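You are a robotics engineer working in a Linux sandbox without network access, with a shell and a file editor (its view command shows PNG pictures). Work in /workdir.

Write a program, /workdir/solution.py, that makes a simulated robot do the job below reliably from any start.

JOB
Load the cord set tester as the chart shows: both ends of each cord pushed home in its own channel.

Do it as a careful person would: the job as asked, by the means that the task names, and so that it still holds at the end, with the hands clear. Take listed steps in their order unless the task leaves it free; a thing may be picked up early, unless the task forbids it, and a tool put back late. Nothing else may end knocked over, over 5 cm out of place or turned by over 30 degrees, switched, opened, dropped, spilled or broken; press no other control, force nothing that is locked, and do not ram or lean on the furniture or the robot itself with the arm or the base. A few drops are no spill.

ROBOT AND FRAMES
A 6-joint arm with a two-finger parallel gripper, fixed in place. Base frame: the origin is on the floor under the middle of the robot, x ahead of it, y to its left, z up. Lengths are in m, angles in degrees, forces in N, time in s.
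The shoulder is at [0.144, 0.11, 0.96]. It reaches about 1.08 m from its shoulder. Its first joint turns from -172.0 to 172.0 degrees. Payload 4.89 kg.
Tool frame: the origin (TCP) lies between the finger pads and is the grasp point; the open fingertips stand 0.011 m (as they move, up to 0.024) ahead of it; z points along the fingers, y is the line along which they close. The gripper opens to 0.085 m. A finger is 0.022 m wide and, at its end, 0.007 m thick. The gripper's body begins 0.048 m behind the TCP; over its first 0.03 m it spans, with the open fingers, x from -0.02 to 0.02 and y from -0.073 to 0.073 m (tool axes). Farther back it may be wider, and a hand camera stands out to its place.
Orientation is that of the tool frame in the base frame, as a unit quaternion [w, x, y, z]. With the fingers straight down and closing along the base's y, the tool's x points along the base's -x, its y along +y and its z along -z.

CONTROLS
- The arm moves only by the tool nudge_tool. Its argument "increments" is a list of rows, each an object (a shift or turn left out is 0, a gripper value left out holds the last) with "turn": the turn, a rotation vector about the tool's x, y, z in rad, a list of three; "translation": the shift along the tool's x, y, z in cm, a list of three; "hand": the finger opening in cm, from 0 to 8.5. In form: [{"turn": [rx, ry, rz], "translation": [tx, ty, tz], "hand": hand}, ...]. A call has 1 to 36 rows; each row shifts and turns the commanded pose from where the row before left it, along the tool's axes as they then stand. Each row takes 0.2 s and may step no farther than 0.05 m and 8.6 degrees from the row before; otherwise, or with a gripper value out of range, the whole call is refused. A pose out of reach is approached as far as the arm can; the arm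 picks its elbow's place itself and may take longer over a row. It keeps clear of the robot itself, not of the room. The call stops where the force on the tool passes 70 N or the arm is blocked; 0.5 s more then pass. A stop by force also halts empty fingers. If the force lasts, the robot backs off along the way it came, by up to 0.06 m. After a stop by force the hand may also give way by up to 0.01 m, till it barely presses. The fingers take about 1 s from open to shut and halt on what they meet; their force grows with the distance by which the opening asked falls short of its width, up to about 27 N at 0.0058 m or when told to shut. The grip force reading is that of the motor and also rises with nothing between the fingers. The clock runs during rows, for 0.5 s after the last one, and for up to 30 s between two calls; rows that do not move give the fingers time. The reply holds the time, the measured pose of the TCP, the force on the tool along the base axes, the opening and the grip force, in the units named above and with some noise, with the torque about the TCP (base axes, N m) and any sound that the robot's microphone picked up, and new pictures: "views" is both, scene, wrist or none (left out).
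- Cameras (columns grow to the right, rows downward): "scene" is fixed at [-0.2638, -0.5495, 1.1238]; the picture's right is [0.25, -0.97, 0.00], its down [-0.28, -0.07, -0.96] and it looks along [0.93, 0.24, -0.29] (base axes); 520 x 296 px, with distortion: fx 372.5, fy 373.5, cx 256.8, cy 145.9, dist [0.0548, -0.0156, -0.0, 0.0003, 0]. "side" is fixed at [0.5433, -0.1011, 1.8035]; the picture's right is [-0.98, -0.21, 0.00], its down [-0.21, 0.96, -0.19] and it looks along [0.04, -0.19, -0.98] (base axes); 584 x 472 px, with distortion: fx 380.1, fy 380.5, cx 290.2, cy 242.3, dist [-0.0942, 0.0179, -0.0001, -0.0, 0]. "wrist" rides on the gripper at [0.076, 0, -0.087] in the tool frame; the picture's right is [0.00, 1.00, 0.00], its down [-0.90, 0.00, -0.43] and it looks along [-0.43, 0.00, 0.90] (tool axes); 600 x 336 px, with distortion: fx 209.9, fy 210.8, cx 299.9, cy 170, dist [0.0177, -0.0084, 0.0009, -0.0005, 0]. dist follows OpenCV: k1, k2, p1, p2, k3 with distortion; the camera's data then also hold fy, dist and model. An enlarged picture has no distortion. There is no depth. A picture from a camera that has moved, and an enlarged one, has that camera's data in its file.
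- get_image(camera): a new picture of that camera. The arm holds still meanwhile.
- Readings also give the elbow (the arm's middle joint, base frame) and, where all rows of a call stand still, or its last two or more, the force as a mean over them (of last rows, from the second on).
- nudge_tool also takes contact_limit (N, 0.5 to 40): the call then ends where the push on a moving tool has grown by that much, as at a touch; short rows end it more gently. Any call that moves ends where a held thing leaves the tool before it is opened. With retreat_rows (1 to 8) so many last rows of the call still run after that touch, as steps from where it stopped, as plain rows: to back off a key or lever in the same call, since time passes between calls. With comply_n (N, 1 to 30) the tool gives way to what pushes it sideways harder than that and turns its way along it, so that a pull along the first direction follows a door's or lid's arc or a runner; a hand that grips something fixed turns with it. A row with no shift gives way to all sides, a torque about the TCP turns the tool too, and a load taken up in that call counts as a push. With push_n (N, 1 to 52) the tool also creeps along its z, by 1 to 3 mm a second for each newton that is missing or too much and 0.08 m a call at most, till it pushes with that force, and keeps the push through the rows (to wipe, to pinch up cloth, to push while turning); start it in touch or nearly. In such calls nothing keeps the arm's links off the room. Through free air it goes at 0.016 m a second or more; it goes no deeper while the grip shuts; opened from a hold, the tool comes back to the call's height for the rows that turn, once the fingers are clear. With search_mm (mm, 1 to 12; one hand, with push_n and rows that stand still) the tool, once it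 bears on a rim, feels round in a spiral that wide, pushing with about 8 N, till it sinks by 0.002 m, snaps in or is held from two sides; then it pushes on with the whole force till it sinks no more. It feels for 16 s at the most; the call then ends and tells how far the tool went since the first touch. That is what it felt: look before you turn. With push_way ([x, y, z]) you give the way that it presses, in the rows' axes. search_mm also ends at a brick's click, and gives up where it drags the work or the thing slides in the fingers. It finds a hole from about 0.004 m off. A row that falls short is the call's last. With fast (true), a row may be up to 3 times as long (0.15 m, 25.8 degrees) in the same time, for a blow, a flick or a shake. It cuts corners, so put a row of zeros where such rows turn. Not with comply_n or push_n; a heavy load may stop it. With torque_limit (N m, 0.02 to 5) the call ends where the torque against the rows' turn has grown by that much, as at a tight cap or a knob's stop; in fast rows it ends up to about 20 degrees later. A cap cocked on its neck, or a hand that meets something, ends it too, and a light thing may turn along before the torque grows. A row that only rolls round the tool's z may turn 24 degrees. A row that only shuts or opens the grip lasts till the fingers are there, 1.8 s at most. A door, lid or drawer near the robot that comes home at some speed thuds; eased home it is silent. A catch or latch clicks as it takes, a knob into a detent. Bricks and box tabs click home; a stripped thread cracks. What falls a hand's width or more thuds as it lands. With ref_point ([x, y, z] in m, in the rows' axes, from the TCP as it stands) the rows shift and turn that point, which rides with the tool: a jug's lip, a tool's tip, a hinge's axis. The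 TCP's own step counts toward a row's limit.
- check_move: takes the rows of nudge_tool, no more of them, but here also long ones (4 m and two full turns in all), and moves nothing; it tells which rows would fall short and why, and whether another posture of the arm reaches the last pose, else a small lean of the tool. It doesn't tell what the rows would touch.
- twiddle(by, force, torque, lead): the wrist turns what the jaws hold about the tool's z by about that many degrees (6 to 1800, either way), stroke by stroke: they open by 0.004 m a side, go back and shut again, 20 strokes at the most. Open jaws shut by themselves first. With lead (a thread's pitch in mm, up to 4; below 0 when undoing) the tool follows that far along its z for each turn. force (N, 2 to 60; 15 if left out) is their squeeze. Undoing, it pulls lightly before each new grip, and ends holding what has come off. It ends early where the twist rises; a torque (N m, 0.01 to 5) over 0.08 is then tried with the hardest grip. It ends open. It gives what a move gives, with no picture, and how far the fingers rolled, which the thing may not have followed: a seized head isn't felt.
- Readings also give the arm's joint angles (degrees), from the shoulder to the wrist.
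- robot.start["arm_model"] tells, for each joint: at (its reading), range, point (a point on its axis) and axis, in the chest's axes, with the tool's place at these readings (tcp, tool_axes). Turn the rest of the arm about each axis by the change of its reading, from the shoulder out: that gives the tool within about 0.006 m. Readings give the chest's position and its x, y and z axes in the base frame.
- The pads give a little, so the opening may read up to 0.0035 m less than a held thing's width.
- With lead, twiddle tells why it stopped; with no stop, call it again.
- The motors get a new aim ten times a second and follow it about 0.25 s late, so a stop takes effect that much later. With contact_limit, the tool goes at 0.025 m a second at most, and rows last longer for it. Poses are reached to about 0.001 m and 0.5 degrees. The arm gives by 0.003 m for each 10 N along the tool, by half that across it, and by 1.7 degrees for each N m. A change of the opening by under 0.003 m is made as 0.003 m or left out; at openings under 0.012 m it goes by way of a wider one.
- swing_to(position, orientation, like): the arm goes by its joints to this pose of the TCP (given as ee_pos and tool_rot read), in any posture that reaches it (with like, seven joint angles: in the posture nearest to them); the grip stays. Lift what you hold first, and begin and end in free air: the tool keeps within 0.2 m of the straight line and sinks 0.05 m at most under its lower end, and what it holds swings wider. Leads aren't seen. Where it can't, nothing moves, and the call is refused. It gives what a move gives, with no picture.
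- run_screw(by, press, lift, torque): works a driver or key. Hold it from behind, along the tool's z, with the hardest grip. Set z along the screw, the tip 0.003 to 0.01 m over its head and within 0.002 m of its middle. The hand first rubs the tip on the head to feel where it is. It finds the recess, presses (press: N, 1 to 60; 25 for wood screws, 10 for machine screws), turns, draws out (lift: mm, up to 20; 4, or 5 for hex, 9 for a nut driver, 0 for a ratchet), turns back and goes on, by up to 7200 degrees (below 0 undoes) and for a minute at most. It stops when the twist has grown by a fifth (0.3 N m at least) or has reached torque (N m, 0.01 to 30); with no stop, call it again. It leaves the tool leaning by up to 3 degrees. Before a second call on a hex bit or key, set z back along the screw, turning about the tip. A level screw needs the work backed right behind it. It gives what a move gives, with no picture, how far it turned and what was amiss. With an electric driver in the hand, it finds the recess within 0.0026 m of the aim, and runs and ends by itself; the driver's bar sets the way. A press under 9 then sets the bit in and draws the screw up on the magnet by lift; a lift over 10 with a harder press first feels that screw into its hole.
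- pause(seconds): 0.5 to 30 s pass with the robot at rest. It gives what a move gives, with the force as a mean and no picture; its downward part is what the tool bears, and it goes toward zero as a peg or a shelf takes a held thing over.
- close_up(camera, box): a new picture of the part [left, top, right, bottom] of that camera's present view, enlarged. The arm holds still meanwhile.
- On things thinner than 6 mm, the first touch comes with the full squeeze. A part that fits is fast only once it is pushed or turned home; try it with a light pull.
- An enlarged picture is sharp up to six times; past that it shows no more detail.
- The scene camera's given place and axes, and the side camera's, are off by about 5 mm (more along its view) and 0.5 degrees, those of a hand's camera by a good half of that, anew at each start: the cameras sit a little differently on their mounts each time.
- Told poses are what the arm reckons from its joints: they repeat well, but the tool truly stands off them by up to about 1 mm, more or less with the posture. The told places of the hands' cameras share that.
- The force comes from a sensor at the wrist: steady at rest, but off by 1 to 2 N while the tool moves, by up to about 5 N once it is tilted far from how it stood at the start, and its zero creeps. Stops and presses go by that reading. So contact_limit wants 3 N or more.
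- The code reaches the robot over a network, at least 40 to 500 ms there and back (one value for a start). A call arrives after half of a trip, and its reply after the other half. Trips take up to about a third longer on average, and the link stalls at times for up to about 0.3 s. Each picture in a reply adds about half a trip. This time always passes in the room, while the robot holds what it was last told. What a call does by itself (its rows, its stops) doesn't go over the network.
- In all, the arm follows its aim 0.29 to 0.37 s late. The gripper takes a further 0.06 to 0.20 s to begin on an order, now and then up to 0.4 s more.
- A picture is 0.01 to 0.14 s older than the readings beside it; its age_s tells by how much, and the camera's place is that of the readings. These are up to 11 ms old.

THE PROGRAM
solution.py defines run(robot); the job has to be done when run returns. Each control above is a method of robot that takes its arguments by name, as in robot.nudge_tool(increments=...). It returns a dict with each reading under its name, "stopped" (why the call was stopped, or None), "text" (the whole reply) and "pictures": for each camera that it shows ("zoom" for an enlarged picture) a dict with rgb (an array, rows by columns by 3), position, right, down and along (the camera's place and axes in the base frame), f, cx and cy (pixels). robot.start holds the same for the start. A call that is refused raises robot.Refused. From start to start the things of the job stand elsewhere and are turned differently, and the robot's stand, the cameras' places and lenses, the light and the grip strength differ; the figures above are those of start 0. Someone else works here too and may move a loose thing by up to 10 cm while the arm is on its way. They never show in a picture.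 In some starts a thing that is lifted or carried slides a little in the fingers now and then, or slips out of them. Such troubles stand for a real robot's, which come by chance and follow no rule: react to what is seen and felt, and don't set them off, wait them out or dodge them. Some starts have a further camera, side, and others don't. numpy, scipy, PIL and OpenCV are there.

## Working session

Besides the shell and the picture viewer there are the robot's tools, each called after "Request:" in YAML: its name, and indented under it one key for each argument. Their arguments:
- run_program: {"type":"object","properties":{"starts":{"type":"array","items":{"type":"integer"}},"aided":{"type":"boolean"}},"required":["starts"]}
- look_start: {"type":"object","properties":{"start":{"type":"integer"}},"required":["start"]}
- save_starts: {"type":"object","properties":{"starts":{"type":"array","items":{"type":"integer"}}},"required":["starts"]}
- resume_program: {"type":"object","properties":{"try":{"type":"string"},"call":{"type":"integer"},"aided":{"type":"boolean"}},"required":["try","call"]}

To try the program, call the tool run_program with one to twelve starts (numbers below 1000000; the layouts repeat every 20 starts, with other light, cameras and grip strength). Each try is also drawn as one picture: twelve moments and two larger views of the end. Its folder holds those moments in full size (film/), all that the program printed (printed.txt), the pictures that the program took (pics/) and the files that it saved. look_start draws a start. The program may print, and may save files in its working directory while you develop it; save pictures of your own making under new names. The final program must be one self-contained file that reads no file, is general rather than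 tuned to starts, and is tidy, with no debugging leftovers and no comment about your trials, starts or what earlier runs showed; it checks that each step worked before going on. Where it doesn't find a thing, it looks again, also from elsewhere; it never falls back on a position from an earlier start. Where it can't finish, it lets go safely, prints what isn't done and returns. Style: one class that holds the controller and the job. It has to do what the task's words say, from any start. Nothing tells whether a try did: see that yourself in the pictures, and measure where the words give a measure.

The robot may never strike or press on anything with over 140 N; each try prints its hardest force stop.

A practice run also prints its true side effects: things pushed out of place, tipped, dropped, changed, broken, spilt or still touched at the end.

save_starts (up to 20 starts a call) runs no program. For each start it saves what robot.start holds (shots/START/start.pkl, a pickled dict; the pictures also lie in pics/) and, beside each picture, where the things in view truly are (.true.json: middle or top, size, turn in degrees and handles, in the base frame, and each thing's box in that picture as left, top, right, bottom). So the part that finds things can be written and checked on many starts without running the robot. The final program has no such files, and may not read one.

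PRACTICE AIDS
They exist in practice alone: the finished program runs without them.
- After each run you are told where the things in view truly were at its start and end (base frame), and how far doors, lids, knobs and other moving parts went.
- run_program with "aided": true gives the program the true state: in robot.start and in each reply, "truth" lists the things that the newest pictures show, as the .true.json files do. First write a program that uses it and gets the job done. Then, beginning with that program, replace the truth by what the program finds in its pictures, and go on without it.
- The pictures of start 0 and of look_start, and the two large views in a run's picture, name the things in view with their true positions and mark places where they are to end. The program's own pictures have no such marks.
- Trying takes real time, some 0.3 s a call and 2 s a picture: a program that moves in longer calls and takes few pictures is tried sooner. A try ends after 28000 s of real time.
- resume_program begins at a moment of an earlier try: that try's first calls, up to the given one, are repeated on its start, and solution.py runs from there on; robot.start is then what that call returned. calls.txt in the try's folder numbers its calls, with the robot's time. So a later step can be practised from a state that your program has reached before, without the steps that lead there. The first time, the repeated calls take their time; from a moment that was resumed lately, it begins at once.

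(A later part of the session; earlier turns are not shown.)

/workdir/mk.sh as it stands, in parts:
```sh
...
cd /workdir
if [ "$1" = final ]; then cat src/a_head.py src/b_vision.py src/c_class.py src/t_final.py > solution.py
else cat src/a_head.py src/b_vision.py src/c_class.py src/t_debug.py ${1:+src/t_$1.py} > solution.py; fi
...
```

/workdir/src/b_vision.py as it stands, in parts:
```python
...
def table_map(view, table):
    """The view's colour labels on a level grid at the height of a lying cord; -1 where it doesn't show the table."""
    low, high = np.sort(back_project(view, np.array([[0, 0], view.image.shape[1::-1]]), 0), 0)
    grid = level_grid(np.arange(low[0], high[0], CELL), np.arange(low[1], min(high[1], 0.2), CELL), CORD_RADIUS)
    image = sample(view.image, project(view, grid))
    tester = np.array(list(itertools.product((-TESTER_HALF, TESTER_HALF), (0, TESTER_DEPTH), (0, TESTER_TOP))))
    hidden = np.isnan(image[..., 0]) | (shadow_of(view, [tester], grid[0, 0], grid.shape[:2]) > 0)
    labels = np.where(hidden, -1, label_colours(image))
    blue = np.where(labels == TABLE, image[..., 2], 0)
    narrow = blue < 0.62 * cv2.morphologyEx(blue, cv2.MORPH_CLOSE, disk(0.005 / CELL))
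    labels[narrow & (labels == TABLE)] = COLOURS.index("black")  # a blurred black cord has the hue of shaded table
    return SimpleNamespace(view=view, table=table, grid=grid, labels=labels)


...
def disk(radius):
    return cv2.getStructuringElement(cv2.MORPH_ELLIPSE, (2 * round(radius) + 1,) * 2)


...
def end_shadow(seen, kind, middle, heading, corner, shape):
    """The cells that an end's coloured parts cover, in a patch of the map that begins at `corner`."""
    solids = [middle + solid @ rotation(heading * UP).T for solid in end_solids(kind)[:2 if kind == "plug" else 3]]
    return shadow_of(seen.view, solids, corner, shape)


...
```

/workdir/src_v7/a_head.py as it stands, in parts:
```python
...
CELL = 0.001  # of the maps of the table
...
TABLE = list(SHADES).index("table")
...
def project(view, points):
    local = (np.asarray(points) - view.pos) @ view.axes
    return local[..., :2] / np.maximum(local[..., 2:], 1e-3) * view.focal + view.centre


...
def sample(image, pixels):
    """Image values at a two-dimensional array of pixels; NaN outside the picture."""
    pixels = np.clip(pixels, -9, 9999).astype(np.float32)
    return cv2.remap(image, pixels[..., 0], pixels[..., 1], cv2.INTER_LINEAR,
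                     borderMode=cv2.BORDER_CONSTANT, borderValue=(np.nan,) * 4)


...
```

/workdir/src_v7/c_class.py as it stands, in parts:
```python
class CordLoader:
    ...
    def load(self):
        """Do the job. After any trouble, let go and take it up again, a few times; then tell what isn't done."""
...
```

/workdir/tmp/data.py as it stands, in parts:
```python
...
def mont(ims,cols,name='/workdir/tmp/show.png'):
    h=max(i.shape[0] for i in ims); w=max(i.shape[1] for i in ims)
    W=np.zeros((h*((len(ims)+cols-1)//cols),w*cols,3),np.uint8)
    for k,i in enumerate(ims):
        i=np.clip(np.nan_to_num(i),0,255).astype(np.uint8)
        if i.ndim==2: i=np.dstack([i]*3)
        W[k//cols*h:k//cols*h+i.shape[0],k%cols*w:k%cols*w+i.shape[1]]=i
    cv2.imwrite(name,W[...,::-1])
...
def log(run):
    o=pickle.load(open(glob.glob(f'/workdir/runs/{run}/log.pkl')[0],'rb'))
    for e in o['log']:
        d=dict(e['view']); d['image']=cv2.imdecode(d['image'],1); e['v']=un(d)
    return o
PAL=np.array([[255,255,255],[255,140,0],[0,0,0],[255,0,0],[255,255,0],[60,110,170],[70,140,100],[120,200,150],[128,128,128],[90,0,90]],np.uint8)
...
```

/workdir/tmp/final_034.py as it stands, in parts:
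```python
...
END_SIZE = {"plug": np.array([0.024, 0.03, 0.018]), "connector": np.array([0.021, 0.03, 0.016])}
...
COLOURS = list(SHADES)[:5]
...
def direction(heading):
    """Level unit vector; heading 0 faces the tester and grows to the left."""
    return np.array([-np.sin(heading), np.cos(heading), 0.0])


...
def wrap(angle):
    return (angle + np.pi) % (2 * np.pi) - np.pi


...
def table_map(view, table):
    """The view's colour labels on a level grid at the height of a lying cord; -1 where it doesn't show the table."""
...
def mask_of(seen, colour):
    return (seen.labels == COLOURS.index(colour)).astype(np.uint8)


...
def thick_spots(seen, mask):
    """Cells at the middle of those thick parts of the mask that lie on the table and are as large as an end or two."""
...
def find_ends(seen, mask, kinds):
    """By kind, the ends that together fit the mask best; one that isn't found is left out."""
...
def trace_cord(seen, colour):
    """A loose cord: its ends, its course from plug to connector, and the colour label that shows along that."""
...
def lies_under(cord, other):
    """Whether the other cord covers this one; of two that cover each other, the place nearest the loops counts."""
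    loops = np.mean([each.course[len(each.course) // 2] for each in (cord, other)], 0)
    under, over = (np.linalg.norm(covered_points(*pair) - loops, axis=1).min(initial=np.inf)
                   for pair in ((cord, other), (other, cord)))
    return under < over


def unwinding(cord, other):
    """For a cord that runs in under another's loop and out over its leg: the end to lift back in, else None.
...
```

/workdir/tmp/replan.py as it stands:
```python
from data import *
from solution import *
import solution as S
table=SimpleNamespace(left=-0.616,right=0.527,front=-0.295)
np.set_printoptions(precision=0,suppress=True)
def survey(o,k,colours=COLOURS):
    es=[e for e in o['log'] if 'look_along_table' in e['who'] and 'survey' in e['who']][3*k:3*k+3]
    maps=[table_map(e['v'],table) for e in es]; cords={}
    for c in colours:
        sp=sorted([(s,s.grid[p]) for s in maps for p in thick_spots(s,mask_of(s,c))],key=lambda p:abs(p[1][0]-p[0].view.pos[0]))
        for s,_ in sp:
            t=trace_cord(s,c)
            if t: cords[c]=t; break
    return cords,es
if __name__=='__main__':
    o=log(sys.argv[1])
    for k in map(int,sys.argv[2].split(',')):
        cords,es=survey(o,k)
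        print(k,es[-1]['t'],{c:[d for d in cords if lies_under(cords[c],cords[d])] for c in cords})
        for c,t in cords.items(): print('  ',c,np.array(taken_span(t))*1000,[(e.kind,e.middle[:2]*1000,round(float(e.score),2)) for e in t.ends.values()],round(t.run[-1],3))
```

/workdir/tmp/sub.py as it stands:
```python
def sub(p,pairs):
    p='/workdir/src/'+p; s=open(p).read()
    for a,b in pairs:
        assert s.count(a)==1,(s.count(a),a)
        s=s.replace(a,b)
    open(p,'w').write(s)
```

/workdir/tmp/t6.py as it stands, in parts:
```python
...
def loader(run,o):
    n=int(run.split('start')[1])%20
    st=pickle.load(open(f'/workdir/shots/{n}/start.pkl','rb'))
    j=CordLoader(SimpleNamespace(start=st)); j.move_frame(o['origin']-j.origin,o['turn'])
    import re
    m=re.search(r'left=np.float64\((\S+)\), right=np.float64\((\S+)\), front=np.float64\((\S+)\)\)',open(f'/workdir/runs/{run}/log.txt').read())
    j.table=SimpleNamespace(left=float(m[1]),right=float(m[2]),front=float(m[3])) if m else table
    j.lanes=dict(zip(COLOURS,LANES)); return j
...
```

View /workdir/tmp/show.png

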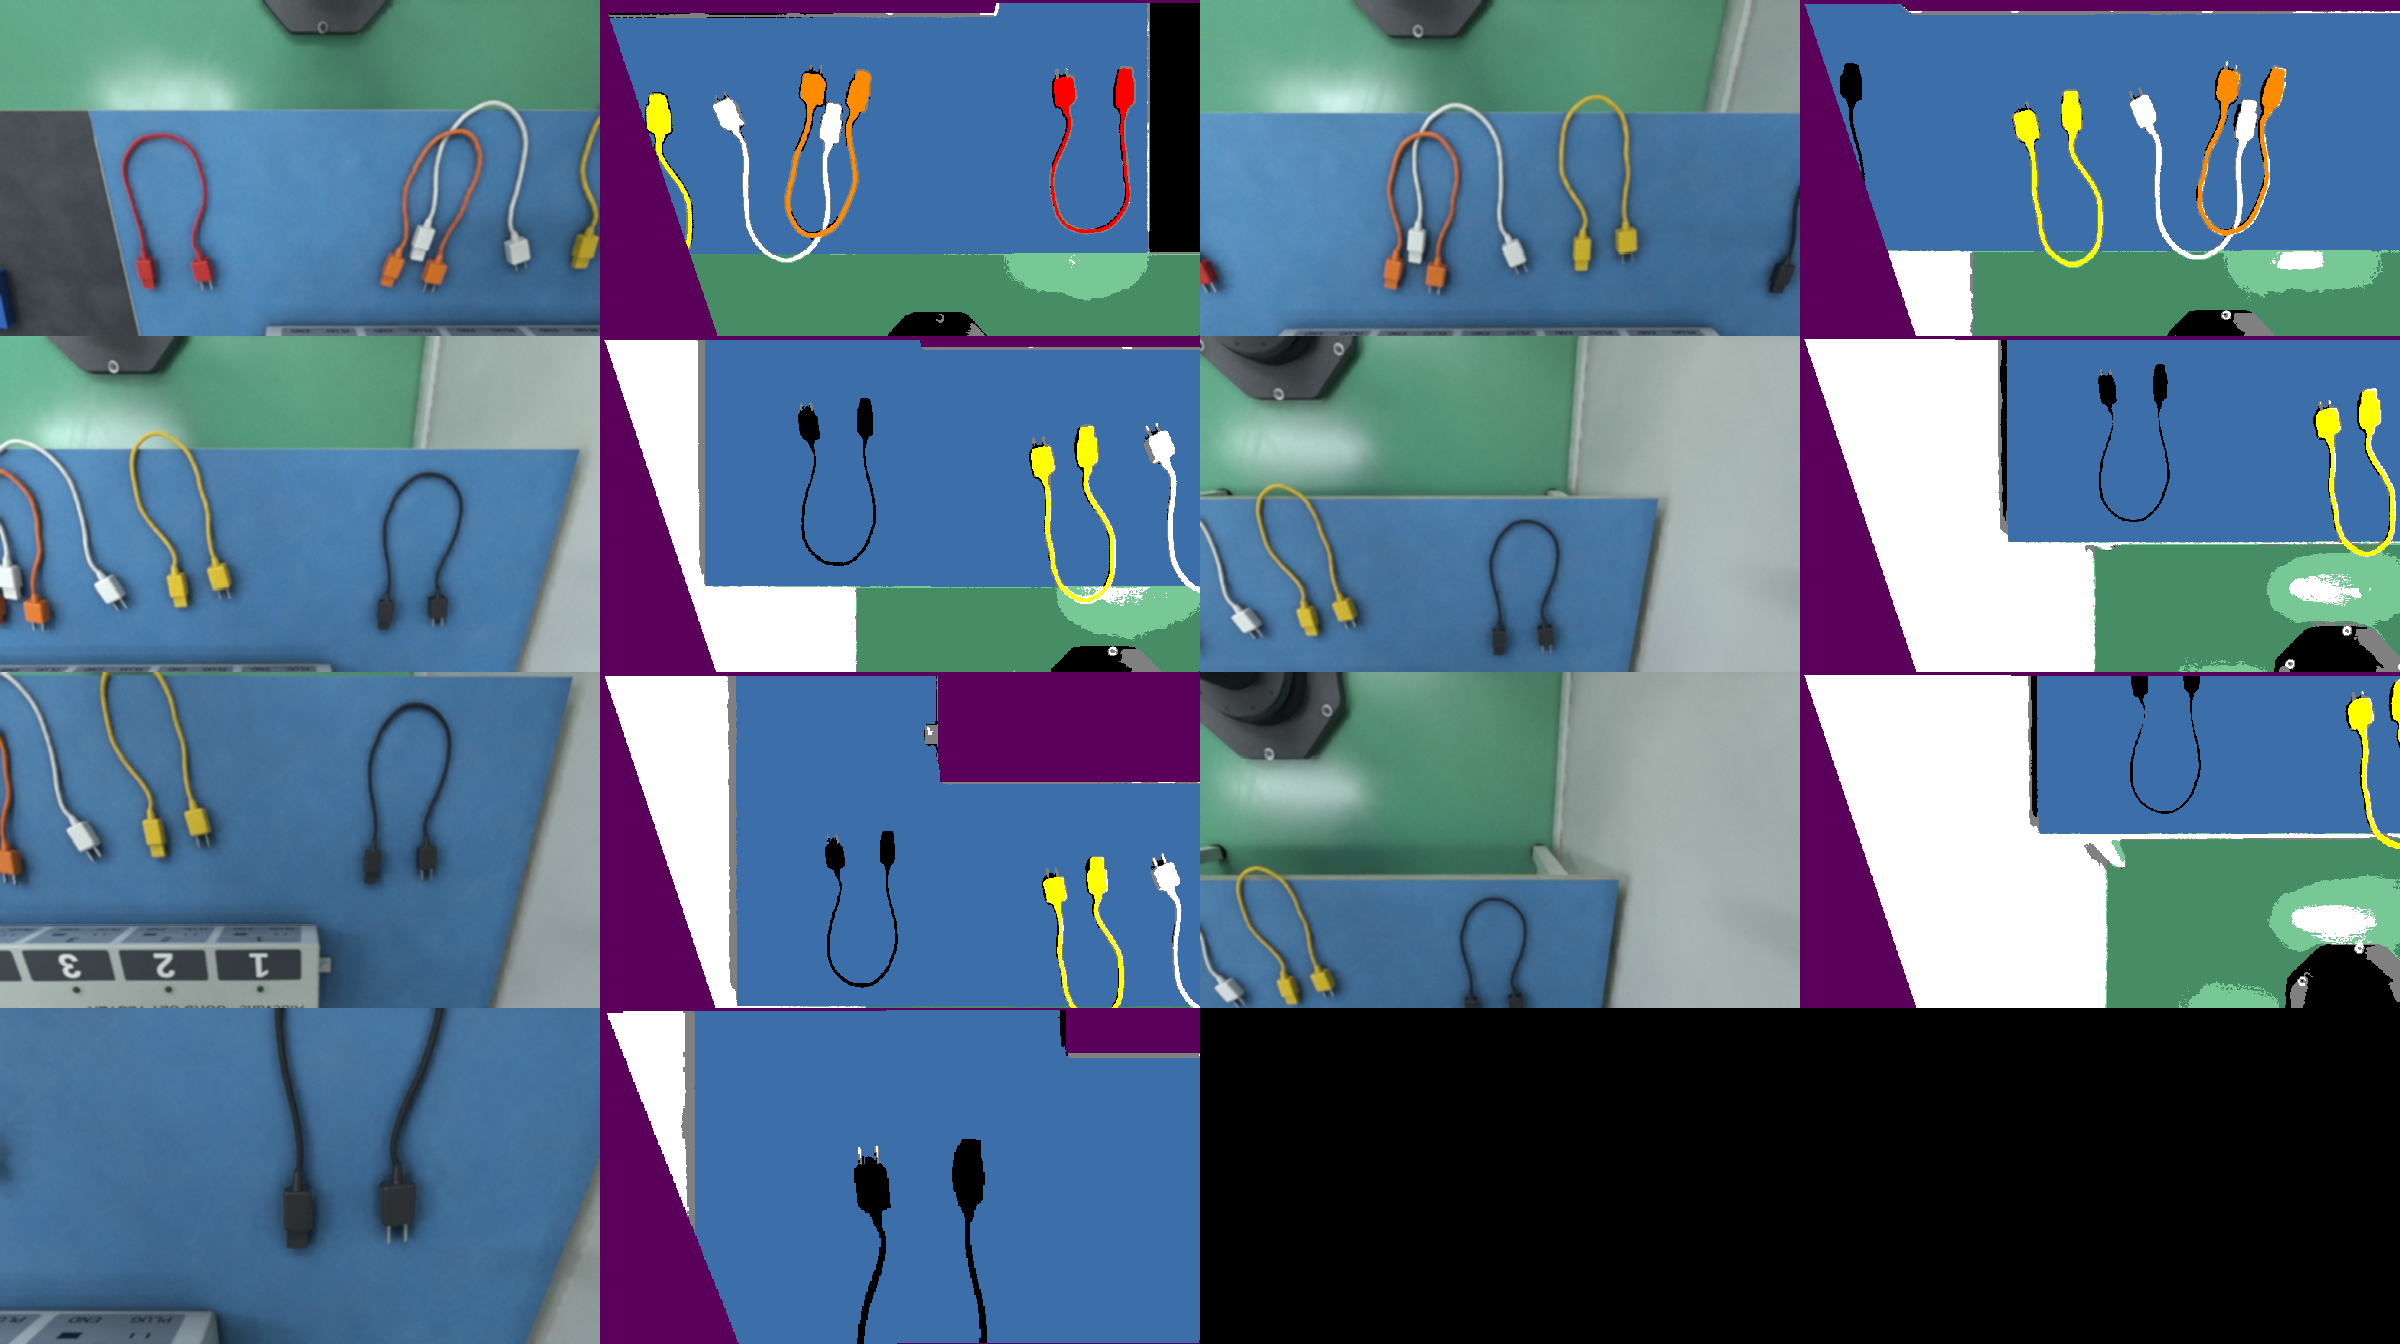

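```bash
cd /workdir/tmp; cat > t13.py <<'EOF'
"""old and new survey on logged first surveys, plain and blurred"""
from replan import *
import importlib.util
sp=importlib.util.spec_from_file_location('old','/workdir/tmp/final_034.py'); O=importlib.util.module_from_spec(sp); sp.loader.exec_module(O)
def sv(M,views):
    maps=[M.table_map(v,table) for v in views]; cords={}
    for c in COLOURS:
        spx=sorted([(s,s.grid[p]) for s in maps for p in M.thick_spots(s,M.mask_of(s,c))],key=lambda p:abs(p[1][0]-p[0].view.pos[0]))
        for s in {id(s):s for s,_ in spx}.values():
            t=M.trace_cord(s,c)
            if t: cords[c]=t; break
    under=sorted((a,b) for a in cords for b in cords if a!=b and M.lies_under(cords[a],cords[b]))
    wound=sorted((a,b) for a in cords for b in cords if a!=b and M.unwinding(cords[a],cords[b]))
    return cords,under,wound
for run in sys.argv[2:]:
    o=log(run); vs=[e['v'] for e in o['log'] if 'look_along_table' in e['who'] and 'survey' in e['who']][:3]
    for s in map(float,sys.argv[1].split(',')):
        w=[SimpleNamespace(**{**vars(v),'image':cv2.GaussianBlur(v.image,(0,0),s) if s else v.image}) for v in vs]
        a,b=sv(O,w),sv(S,w)
        d=[(c,round(float(cKDTree(a[0][c].course).query(b[0][c].course)[0].max()),3)) for c in a[0] if c in b[0]]
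        print(run,s,'miss old',[c for c in COLOURS if c not in a[0]],'new',[c for c in COLOURS if c not in b[0]],[x for x in d if x[1]>0.004],b[1] if a[1]==b[1] else ('DIFF',a[1],b[1]),b[2] if a[2]==b[2] else ('DIFFW',a[2],b[2]),flush=True)
EOF
R=$(ls ../runs | grep -E '^03[23]_|^029_' ); A=$(echo "$R" | awk 'NR%2'); B=$(echo "$R" | awk 'NR%2==0')
(OMP_NUM_THREADS=1 timeout 570 python3 t13.py 0,1.2 $A > a.txt 2>&1 &); OMP_NUM_THREADS=1 timeout 570 python3 t13.py 0,1.2 $B > b.txt 2>&1; sleep 3; cat a.txt b.txt | sort | tr -d "'"
```

```text
029_start300 0.0 miss old [] new [] [] [] []
029_start300 1.2 miss old [] new [] [] [] []
029_start301 0.0 miss old [] new [] [] [] []
029_start301 1.2 miss old [] new [] [] [] []
029_start303 0.0 miss old [] new [] [] [] []
029_start303 1.2 miss old [] new [] [] [] []
029_start304 0.0 miss old [] new [] [] [] []
029_start304 1.2 miss old [] new [] [] [] []
029_start305 0.0 miss old [] new [] [] [] []
029_start305 1.2 miss old [black] new [black] [] [] []
029_start306 0.0 miss old [] new [] [] [] []
029_start306 1.2 miss old [] new [] [] [] []
029_start307 0.0 miss old [] new [] [] [(yellow, white)] []
029_start307 1.2 miss old [black] new [] [] [(yellow, white)] []
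029_start308 0.0 miss old [] new [] [] [] []
029_start308 1.2 miss old [black] new [] [] [] []
029_start310 0.0 miss old [] new [] [] [] []
029_start310 1.2 miss old [] new [] [] [] []
029_start311 0.0 miss old [] new [] [] [(white, orange)] [(white, orange)]
029_start311 1.2 miss old [black] new [] [] [(white, orange)] [(white, orange)]
029_start314 0.0 miss old [] new [] [] [(white, yellow)] []
029_start314 1.2 miss old [] new [] [] [(white, yellow)] []
029_start319 0.0 miss old [] new [] [] [(yellow, black)] [(yellow, black)]
029_start319 1.2 miss old [] new [] [] [(yellow, black)] [(yellow, black)]
032_start429 0.0 miss old [] new [] [] [(white, yellow)] [(white, yellow)]
032_start429 1.2 miss old [] new [] [] [(white, yellow)] [(white, yellow)]
032_start431 0.0 miss old [] new [] [] [(white, orange)] [(white, orange)]
032_start431 1.2 miss old [black] new [] [] [(white, orange)] [(white, orange)]
032_start432 0.0 miss old [] new [] [] [(black, yellow), (white, orange)] [(black, yellow)]
032_start432 1.2 miss old [] new [] [] [(black, yellow), (white, orange)] [(black, yellow)]
032_start433 0.0 miss old [] new [] [] [(red, orange), (yellow, black)] [(red, orange)]
032_start433 1.2 miss old [] new [] [] [(red, orange), (yellow, black)] [(red, orange)]
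032_start439 0.0 miss old [] new [] [] [(yellow, black)] [(yellow, black)]
032_start439 1.2 miss old [] new [] [] [(yellow, black)] [(yellow, black)]
033_start501 0.0 miss old [] new [] [] [] []
033_start501 1.2 miss old [black] new [black] [] [] []
033_start503 0.0 miss old [] new [] [] [] []
033_start503 1.2 miss old [] new [] [] [] []
033_start504 0.0 miss old [] new [] [] [] []
033_start504 1.2 miss old [black] new [] [] [] []
033_start506 0.0 miss old [] new [] [] [] []
033_start506 1.2 miss old [] new [] [] [] []
033_start507 0.0 miss old [] new [] [] [(yellow, white)] []
033_start507 1.2 miss old [] new [] [] [(yellow, white)] []
033_start508 0.0 miss old [] new [] [] [] []
033_start508 1.2 miss old [] new [] [] [] []
033_start509 0.0 miss old [] new [] [] [(white, yellow)] [(white, yellow)]
033_start509 1.2 miss old [] new [] [] [(white, yellow)] [(white, yellow)]
033_start510 0.0 miss old [] new [] [] [] []
033_start510 1.2 miss old [] new [] [] [] []
033_start511 0.0 miss old [] new [] [] [(white, orange)] [(white, orange)]
033_start511 1.2 miss old [] new [] [] [(white, orange)] [(white, orange)]
033_start512 0.0 miss old [] new [] [] [(black, yellow), (white, orange)] [(black, yellow)]
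033_start512 1.2 miss old [] new [] [] [(black, yellow), (white, orange)] [(black, yellow)]
033_start514 0.0 miss old [] new [] [] [(white, yellow)] []
033_start514 1.2 miss old [] new [] [] [(white, yellow)] []
033_start519 0.0 miss old [] new [] [] [(yellow, black)] [(yellow, black)]
```

```bash
cd /workdir/tmp; cat > t14.py <<'EOF'
from replan import *
ims=[]
for run in sys.argv[2:]:
    o=log(run); vs=[e['v'] for e in o['log'] if 'look_along_table' in e['who'] and 'survey' in e['who']][:3]
    best=None
    for v in vs:
        w=SimpleNamespace(**{**vars(v),'image':cv2.GaussianBlur(v.image,(0,0),float(sys.argv[1]))})
        seen=table_map(w,table); sp=thick_spots(seen,mask_of(seen,'black'))
        if len(sp)>=2:
            x=seen.grid[sp[0]][0]
            if best is None or abs(x-v.pos[0])<best[0]: best=(abs(x-v.pos[0]),seen,sp[0])
    _,seen,s=best
    win=(slice(max(s[0]-230,0),s[0]+60),slice(max(s[1]-130,0),s[1]+130))
    t=trace_cord(seen,'black'); print(run,t and t.run[-1])
    for im in (np.nan_to_num(sample(seen.view.image,project(seen.view,seen.grid))).astype(np.uint8),PAL[seen.labels]):
        ims.append(cv2.resize(im[win][::-1],None,fx=1.7,fy=1.7,interpolation=cv2.INTER_NEAREST))
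mont(ims,4)
EOF
python3 t14.py 1.2 029_start305 033_start501
```

```text
029_start305 None
033_start501 None
```

View /workdir/tmp/show.png

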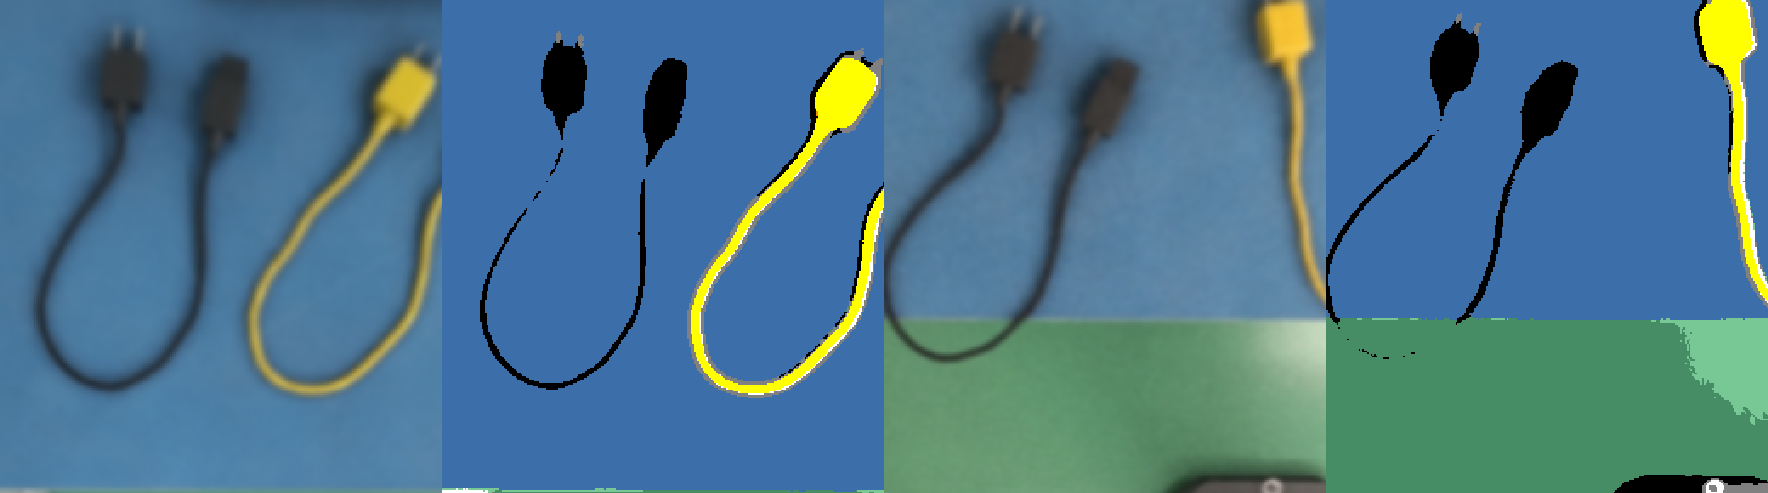

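```bash
cd /workdir; python3 - <<'EOF'
import sys; sys.path.insert(0,'tmp')
from sub import sub
sub('b_vision.py',[('''    blue = np.where(labels == TABLE, image[..., 2], 0)
    narrow = blue < 0.62 * cv2.morphologyEx(blue, cv2.MORPH_CLOSE, disk(0.005 / CELL))
    labels[narrow & (labels == TABLE)] = COLOURS.index("black")  # a blurred black cord has the hue of shaded table
''','''    ground = np.where(labels >= TABLE, image.max(2), 0)
    dark_line = ground < 0.7 * cv2.morphologyEx(ground, cv2.MORPH_CLOSE, disk(0.006 / CELL))
    labels[dark_line & (labels >= TABLE)] = COLOURS.index("black")  # blurred, that cord takes the hue of its ground
''')])
EOF
./mk.sh final; cd tmp; python3 t14.py 1.2 029_start305 033_start501 032_start432 033_start519; cp show.png show2.png; python3 t14.py 0.1 029_start305 033_start501 032_start432 033_start519; python3 -c "
import cv2,numpy as np
a=np.vstack([cv2.imread('show2.png'),cv2.imread('show.png')]); cv2.imwrite('show.png',cv2.resize(a,None,fx=.7,fy=.7,interpolation=cv2.INTER_AREA))"
```

```text
029_start305 0.34215263032984095
033_start501 0.3422886428155679
032_start432 0.33969803661204
033_start519 0.3423960974549475
029_start305 0.34088665335136387
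033_start501 0.34395416151992386
032_start432 0.3397139663525736
033_start519 0.3416117557617299
```

View /workdir/tmp/show.png

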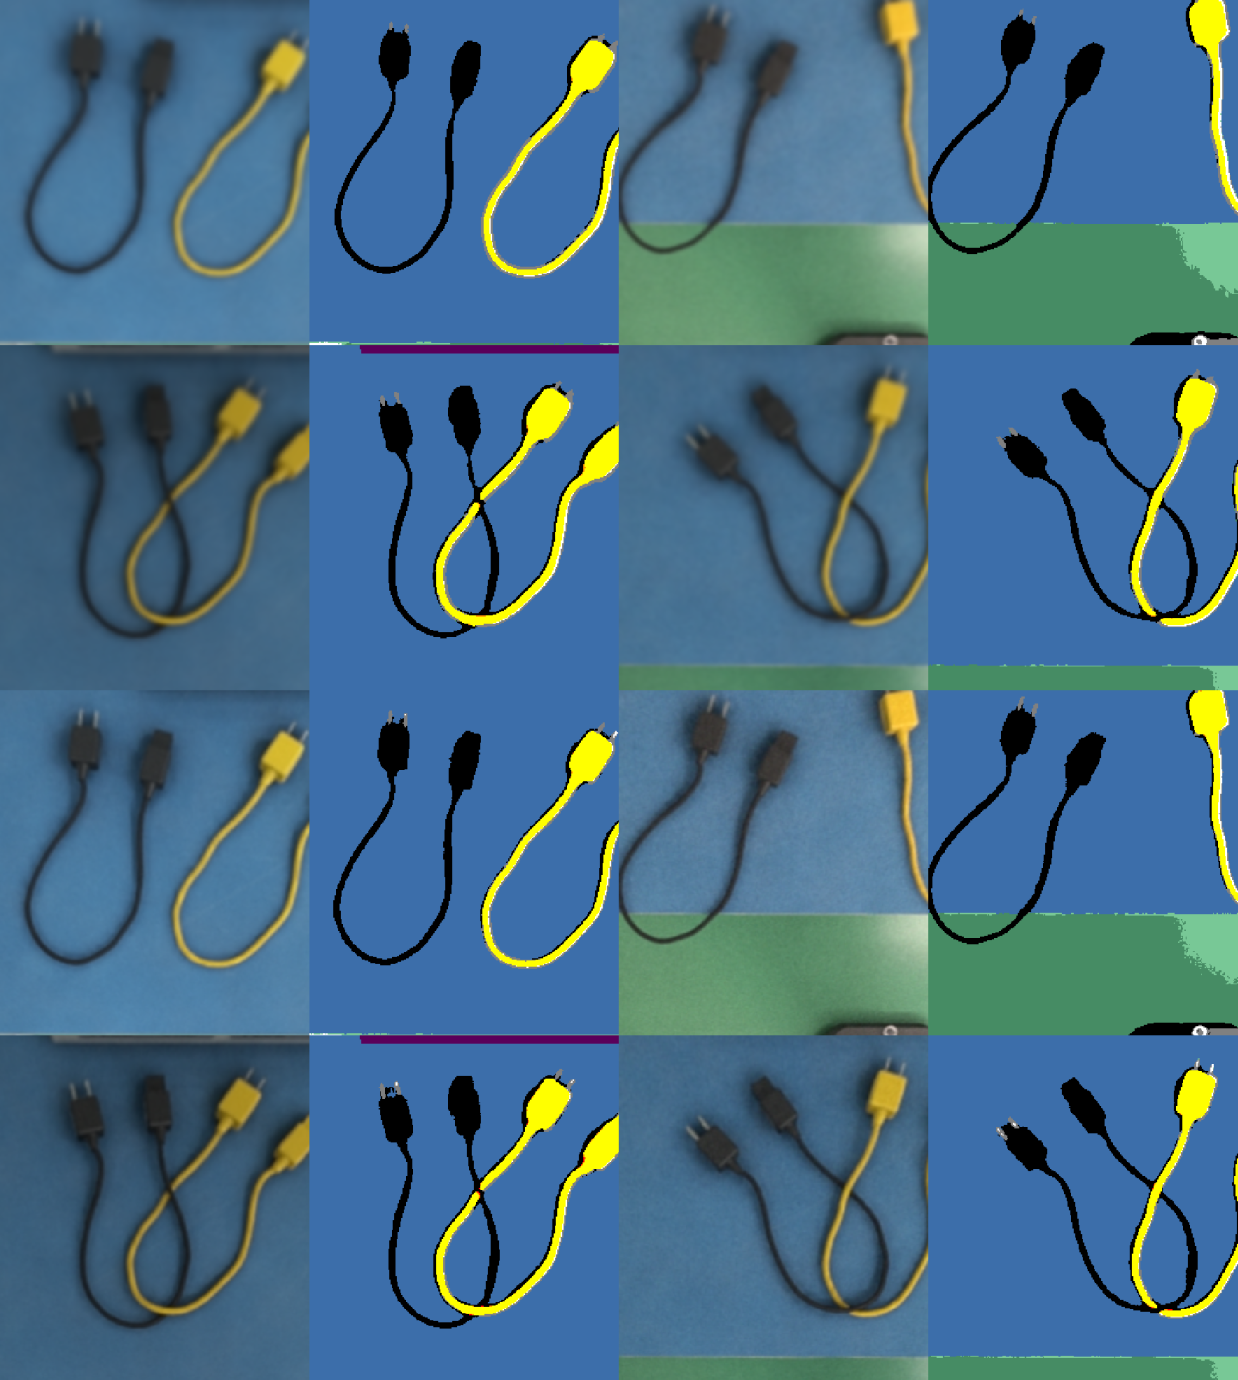

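```bash
cd /workdir/tmp; cat > t15.py <<'EOF'
"""old and new: every survey (black and relations) and the black ends in lane views"""
from replan import *
import importlib.util
sp=importlib.util.spec_from_file_location('old','/workdir/tmp/final_034.py'); O=importlib.util.module_from_spec(sp); sp.loader.exec_module(O)
def sv(M,views):
    maps=[M.table_map(v,table) for v in views]; cords={}
    for c in COLOURS:
        spx=sorted([(s,s.grid[p]) for s in maps for p in M.thick_spots(s,M.mask_of(s,c))],key=lambda p:abs(p[1][0]-p[0].view.pos[0]))
        for s in list({id(s):s for s,_ in spx}.values())[:2]:
            t=M.trace_cord(s,c)
            if t: cords[c]=t; break
    under=sorted((a,b) for a in cords for b in cords if a!=b and M.lies_under(cords[a],cords[b]))
    wound=sorted((a,b) for a in cords for b in cords if a!=b and M.unwinding(cords[a],cords[b]))
    nb=sum(len(M.thick_spots(s,M.mask_of(s,'black'))) for s in maps)
    return cords,under,wound,nb
for run in sys.argv[1:]:
    o=log(run); vs=[e['v'] for e in o['log'] if 'look_along_table' in e['who'] and 'survey' in e['who']]
    out=[]
    for k in range(0,min(len(vs)-2,9),3):
        a,b=sv(O,vs[k:k+3]),sv(S,vs[k:k+3])
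        d=[(c,round(float(cKDTree(a[0][c].course).query(b[0][c].course)[0].max()),3)) for c in a[0] if c in b[0]]
        d=[x for x in d if x[1]>0.004]
        if set(a[0])!=set(b[0]) or d or a[1:]!=b[1:]: out.append((k//3,set(a[0])^set(b[0]),d,a[1:],b[1:]))
    dev=[]
    for e in o['log']:
        if 'find_in_lane' in e['who']:
            A,B=O.table_map(e['v'],table),table_map(e['v'],table)
            if not thick_spots(A,mask_of(A,'black')): continue
            ea,eb=find_ends(A,mask_of(A,'black'),END_SIZE),find_ends(B,mask_of(B,'black'),END_SIZE)
            if set(ea)!=set(eb): dev.append('kinds'); continue
            for k in ea:
                if ea[k].score>0.7 and ea[k].middle[1]<-0.04: dev.append((round(1000*float(np.linalg.norm(ea[k].middle-eb[k].middle)),1),round(float(np.degrees(wrap(ea[k].heading-eb[k].heading))))))
    print(run,out,[x for x in dev if x!=(0,0)],len(dev),flush=True)
EOF
R=$(ls ../runs | grep -E '^03[23]_|^029_|^028_' ); A=$(echo "$R" | awk 'NR%2'); B=$(echo "$R" | awk 'NR%2==0')
OMP_NUM_THREADS=1 python3 t15.py $A > a.txt 2>&1 & OMP_NUM_THREADS=1 python3 t15.py $B > b.txt 2>&1; wait; cat a.txt b.txt | sort | tr -d "'"
```

```text
Still running in the background as job /tmp/bash_jobs.1000/215d7c03cabf (pid 10149).
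```

```bash
cat /tmp/bash_jobs.1000/215d7c03cabf/stdout | cut -c1-220
```

```text
028_start211 [] [] 3
029_start300 [] [(0.0, -2), (0.5, 0)] 5
029_start301 [(1, set(), [(black, 0.053)], ([], [], 2), ([], [], 2))] [(0.2, 0), (0.4, 0), (1.0, 0)] 5
029_start303 [] [(0.5, 2), (0.5, 2)] 3
029_start304 [] [] 3
029_start305 [] [(1.1, -4), (0.5, 0)] 3
029_start306 [] [(1.1, 0), (0.5, 0)] 3
029_start307 [] [(0.4, 2), (0.2, 0), (1.2, -2), (0.5, 0)] 7
029_start308 [] [(0.5, 0), (0.5, 0), (0.2, 0)] 7
029_start310 [] [(0.5, 2)] 3
029_start311 [] [(0.4, 0), (0.7, 0)] 3
029_start314 [] [(0.5, 2), (0.5, 2), (1.0, 2)] 5
029_start319 [] [(0.5, 0), (6.7, -180), (0.5, 0)] 6
032_start429 [] [(0.7, -2), (0.2, 0)] 3
032_start431 [] [(0.4, 0), (0.7, 2), (0.5, 0)] 7
032_start432 [] [(0.5, 0)] 3
032_start433 [] [(0.5, 0)] 3
032_start439 [(2, set(), [(black, 0.053)], ([(yellow, black)], [], 4), ([(yellow, black)], [], 4))] [(0.4, 0), (0.3, 0), (6.0, -178), (0.7, 0)] 7
033_start501 [] [(0.5, 0)] 5
033_start503 [] [(0.7, 0)] 3
033_start504 [] [(0.5, 2)] 3
033_start506 [] [(0.5, 0), (0.5, 0)] 3
033_start507 [] [(0.5, 2), (0.5, 0), (0.5, -2)] 7
033_start508 [] [(0.5, 0), (0.5, 0), (0.2, 0)] 7
033_start509 [] [(1.1, 4), (0.0, -2)] 3
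033_start510 [] [(0.5, 2), (0.5, 0)] 3
033_start511 [] [(0.7, 0), (0.2, 0)] 5
033_start512 [] [(0.5, 0), (0.4, 0)] 3
033_start514 [] [(0.4, 0)] 3
033_start519 [] [(0.2, 4), (0.0, 2)] 3
```

```bash
cd /workdir/tmp; cat > t16.py <<'EOF'
from replan import *
import importlib.util
sp=importlib.util.spec_from_file_location('old','/workdir/tmp/final_034.py'); O=importlib.util.module_from_spec(sp); sp.loader.exec_module(O)
ims=[]
def show(M,v,centre):
    seen=M.table_map(v,table); ends=M.find_ends(seen,M.mask_of(seen,'black'),END_SIZE)
    im=np.nan_to_num(sample(v.image,project(v,seen.grid))).astype(np.uint8); lab=PAL[seen.labels].copy()
    for e in ends.values():
        p=(e.middle-seen.grid[0,0])[:2]/CELL; q=p+30*direction(e.heading)[:2]
        cv2.arrowedLine(lab,p.astype(int).tolist(),q.astype(int).tolist(),(255,0,255) if e.kind=='plug' else (0,255,255),1)
    c=((centre-seen.grid[0,0])[:2]/CELL).astype(int)
    cut=lambda a:cv2.resize(cv2.getRectSubPix(a,(180,180),(float(c[0]),float(c[1])))[::-1],None,fx=2,fy=2,interpolation=cv2.INTER_NEAREST)
    print({k:(e.middle[:2].round(3).tolist(),round(float(np.degrees(e.heading))),round(float(e.score),2)) for k,e in ends.items()})
    return cut(im),cut(lab)
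for run,which in (('029_start301',1),('032_start439',2),('029_start319',None),('032_start439',None)):
    o=log(run)
    vs=[e['v'] for e in o['log'] if 'find_in_lane' in e['who']] if which is None else [e['v'] for e in o['log'] if 'look_along_table' in e['who'] and 'survey' in e['who']][3*which:3*which+3]
    for v in vs:
        A,B=O.table_map(v,table),table_map(v,table)
        ea,eb=O.find_ends(A,mask_of(A,'black'),END_SIZE),find_ends(B,mask_of(B,'black'),END_SIZE)
        for k in ea:
            if k in eb and abs(wrap(ea[k].heading-eb[k].heading))>1 and ea[k].score>0.65:
                print(run,which,v.pos.round(2)); a=show(O,v,ea[k].middle); b=show(S,v,ea[k].middle); ims+=[a[0],a[1],b[1]]
mont(ims,6)
EOF
python3 t16.py
```

```text
029_start301 1 [-0. -0.  0.]
{'plug': ([-0.531, -0.097], 4, 0.88), 'connector': ([-0.454, -0.091], 0, 0.92)}
{'plug': ([-0.532, -0.098], -172, 0.88), 'connector': ([-0.454, -0.091], 0, 0.92)}
032_start439 2 [-0. -0.  0.]
{'connector': ([-0.262, -0.091], 36, 0.9), 'plug': ([-0.314, -0.122], 40, 0.77)}
{'connector': ([-0.262, -0.091], 36, 0.9), 'plug': ([-0.313, -0.122], -140, 0.83)}
029_start319 None [ 0. -0.  0.]
{'plug': ([0.072, -0.115], 152, 0.77)}
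{'plug': ([0.069, -0.121], -28, 0.75)}
032_start439 None [-0. -0.  0.]
{'plug': ([-0.029, -0.073], 0, 0.89), 'connector': ([0.06, -0.106], 154, 0.79)}
{'plug': ([-0.028, -0.073], 0, 0.87), 'connector': ([0.058, -0.112], -28, 0.8)}
```

View /workdir/tmp/show.png

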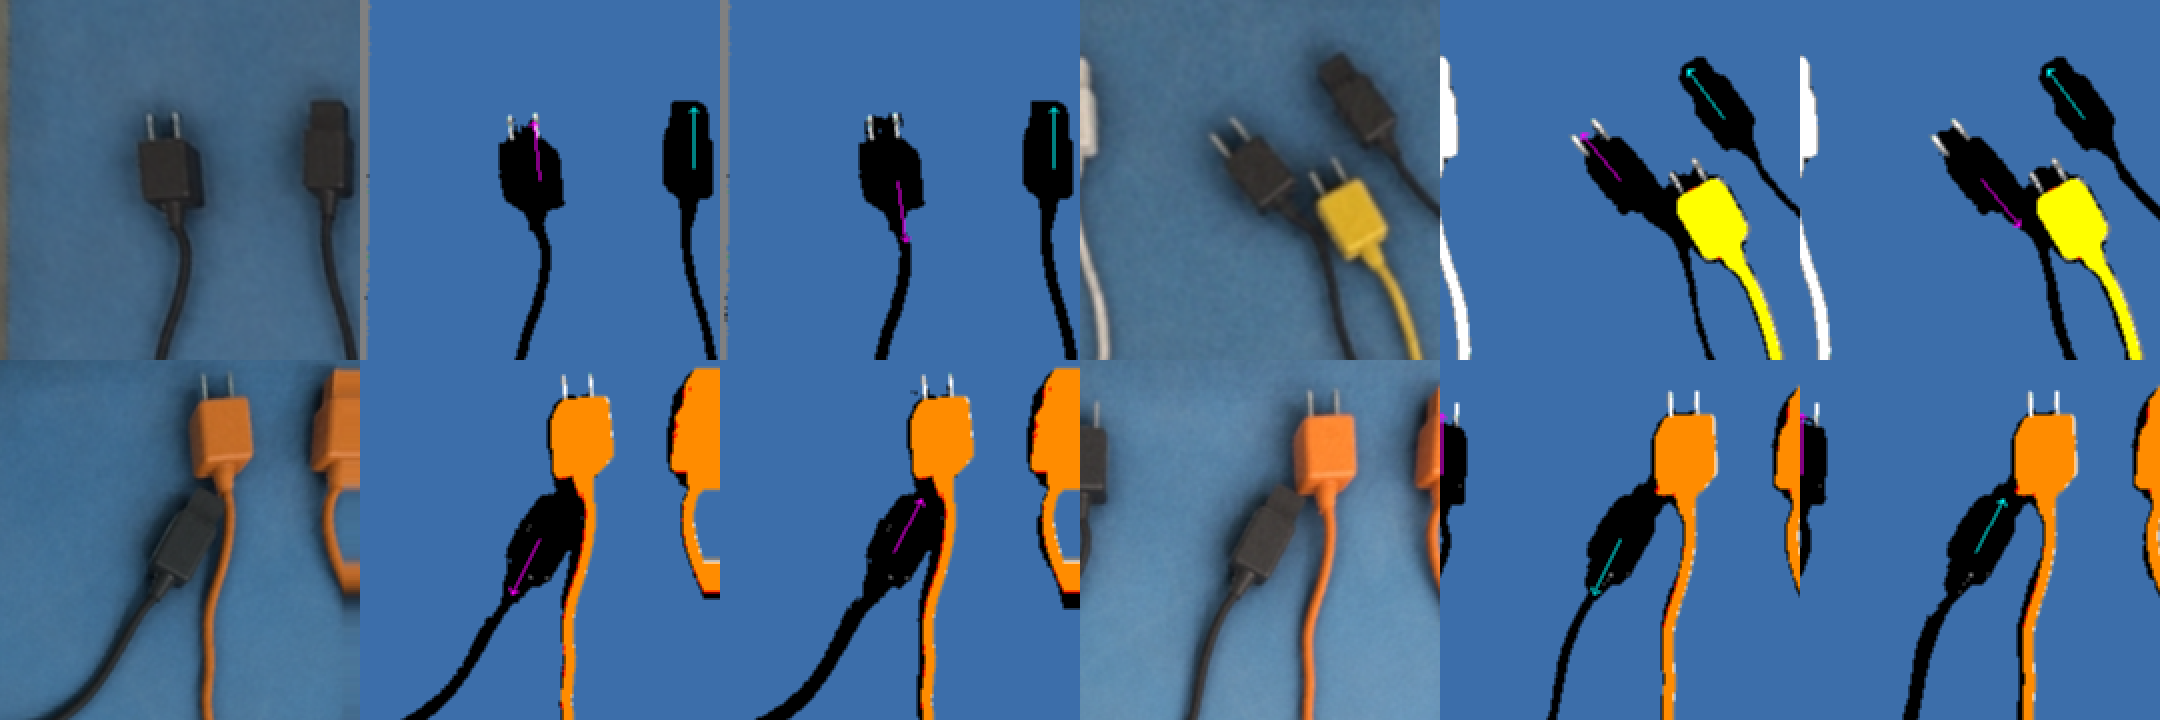

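```bash
cd /workdir/tmp; cat > t17.py <<'EOF'
"""collect patches of masks round ends, for the front/back test"""
from replan import *
out=[]
for run in sys.argv[2:]:
    o=log(run)
    es=[e for e in o['log'] if 'look_along_table' in e['who'] and 'survey' in e['who']][:9]+[e for e in o['log'] if 'find_in_lane' in e['who']]
    for e in es:
        seen=table_map(e['v'],table); im=np.nan_to_num(sample(e['v'].image,project(e['v'],seen.grid))).astype(np.uint8)
        for c in ('black','white','red'):
            m=mask_of(seen,c)
            for s in thick_spots(seen,m):
                if min(s)<66 or s[0]>m.shape[0]-66 or s[1]>m.shape[1]-66 or seen.grid[s][1]>-0.045: continue
                w=(slice(s[0]-66,s[0]+66),slice(s[1]-66,s[1]+66))
                if (seen.labels[s[0]-45:s[0]+28,s[1]-30:s[1]+30]<0).any(): continue
                v=e['v']; out.append(dict(run=run,t=e['t'],lane='find_in_lane' in e['who'],c=c,grid=seen.grid[w].astype(np.float32),labels=seen.labels[w].astype(np.int8),im=im[w],view=SimpleNamespace(pos=v.pos,axes=v.axes,focal=v.focal,centre=v.centre)))
pickle.dump(out,open(sys.argv[1],'wb')); print(len(out))
EOF
R=$(ls ../runs | grep -E '^03[23]_|^029_|^028_' ); A=$(echo "$R" | awk 'NR%2'); B=$(echo "$R" | awk 'NR%2==0')
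OMP_NUM_THREADS=1 python3 t17.py pa.pkl $A & OMP_NUM_THREADS=1 python3 t17.py pb.pkl $B; wait
```

```text
550
551
```

```bash
cd /workdir/tmp; cat > t18.py <<'EOF'
from replan import *
P=pickle.load(open('pa.pkl','rb'))+pickle.load(open('pb.pkl','rb'))
P=[p for k,p in enumerate(P) if p['c']=='black' or k%3==0]
half=52
def variants(shadow,h):
    base=2.0*shadow-cv2.dilate(shadow,disk(4)); at=lambda d:[round(k) for k in half+d*direction(h)[:2]/CELL]
    a=base.copy(); cv2.circle(a,at(-0.034),6,1,-1)
    b=base.copy(); cv2.circle(b,at(-0.038),10,1,-1)
    c=base.copy(); cv2.circle(c,at(-0.040),8,2,-1)
    d=base.copy(); cv2.circle(d,at(-0.040),10,1.5,-1)
    e=base.copy(); cv2.circle(e,at(-0.040),8,1,-1);cv2.circle(e,at(0.040),8,-1,-1)
    return a,b,c,d,e
res=[]
H=np.radians(np.arange(-180,180,12))
for p in P:
    seen=SimpleNamespace(view=p['view']); m=np.float32(p['labels']==COLOURS.index(p['c'])); g=p['grid'][66,66].astype(float)
    sc=np.zeros((5,2,len(H)))
    for ki,kind in enumerate(END_SIZE):
        for hi,h in enumerate(H):
            sh=end_shadow(seen,kind,np.array([*g[:2],END_SIZE[kind][2]/2]),h,g-np.array([half,half,0])*CELL,(2*half+1,)*2)
            for vi,k in enumerate(variants(sh,h)):
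                sc[vi,ki,hi]=cv2.matchTemplate(m,np.float32(k/sh.sum()),cv2.TM_CCORR).max()
    res.append(sc)
pickle.dump((P,np.array(res)),open('res.pkl','wb'))
EOF
time python3 t18.py; cat > t19.py <<'EOF'
from replan import *
P,res=pickle.load(open('res.pkl','rb')); H=np.radians(np.arange(-180,180,12)); f=np.abs(H)<np.pi/2
kind=res[:,2].max(2).argmax(1)
for c in ('black','white','red'):
  for lane in (0,1):
    sel=np.array([p['c']==c and p['lane']==lane for p in P])
    for v in range(5):
        r=res[np.arange(len(P)),v,kind][sel]; mg=r[:,f].max(1)-r[:,~f].max(1)
        print(c,lane,v,len(mg),(mg<0).sum(),np.round(1000*np.percentile(mg,[0,1,3,10,50])))
EOF
python3 t19.py
```

```text
black 0 0 289 3 [-10.   6.  21.  39.  92.]
black 0 1 289 5 [-54.  -9.  46.  75. 135.]
black 0 2 289 5 [-70. -35.  80. 118. 171.]
black 0 3 289 5 [-118.  -65.   54.  105.  169.]
black 0 4 289 0 [ 28.  44.  69.  88. 156.]
black 1 0 120 0 [ 5. 16. 28. 37. 93.]
black 1 1 120 2 [-27.   6.  43.  69. 144.]
black 1 2 120 2 [-48.  -0.  57. 122. 197.]
black 1 3 120 2 [-70. -12.  55. 102. 187.]
black 1 4 120 0 [ 36.  75.  97. 126. 168.]
white 0 0 100 2 [-12.  -5.  61.  76. 141.]
white 0 1 100 3 [-27.  -8.  39. 125. 173.]
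white 0 2 100 3 [-45. -37.   2. 150. 214.]
white 0 3 100 3 [-38. -33.   9. 142. 199.]
white 0 4 100 2 [-35.  -5.  16. 126. 193.]
white 1 0 40 0 [ 78.  80.  82.  86. 154.]
white 1 1 40 0 [ 95.  98. 102. 107. 153.]
white 1 2 40 0 [116. 119. 123. 133. 180.]
white 1 3 40 0 [100. 103. 110. 115. 167.]
white 1 4 40 0 [111. 113. 115. 125. 185.]
red 0 0 67 0 [ 84.  86.  88. 100. 129.]
red 0 1 67 0 [126. 126. 127. 133. 169.]
red 0 2 67 0 [147. 148. 154. 161. 202.]
red 0 3 67 0 [139. 142. 143. 158. 200.]
red 0 4 67 0 [117. 120. 128. 139. 186.]
red 1 0 28 0 [108. 109. 113. 121. 156.]
red 1 1 28 0 [124. 125. 126. 137. 171.]
red 1 2 28 0 [144. 144. 145. 157. 208.]
red 1 3 28 0 [131. 132. 132. 142. 195.]
red 1 4 28 0 [136. 138. 143. 154. 201.]
real	3m2.790s
user	3m1.676s
sys	0m0.266s
```

```bash
cd /workdir/tmp; cat >> t19.py <<'EOF'
r=res[np.arange(len(P)),4,kind]; mg=r[:,f].max(1)-r[:,~f].max(1)
ims=[]
for k in np.argsort(mg)[:8]:
    print(P[k]['run'],round(P[k]['t']),P[k]['c'],mg[k].round(3),np.degrees(H[r[k].argmax()]).round(),r[k].max().round(2))
    ims+=[cv2.resize(a[::-1],None,fx=1.7,fy=1.7,interpolation=cv2.INTER_NEAREST) for a in (P[k]['im'],PAL[P[k]['labels']])]
mont(ims,8)
EOF
python3 t19.py | tail -8
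```

```text
029_start311 90 white -0.035 96.0 0.71
029_start311 45 white -0.005 96.0 0.7
029_start311 138 white 0.01 84.0 0.71
029_start314 80 white 0.016 0.0 0.72
033_start514 41 white 0.019 0.0 0.71
029_start314 39 white 0.024 0.0 0.72
033_start512 140 black 0.028 -24.0 0.8
029_start314 167 white 0.028 0.0 0.73
```

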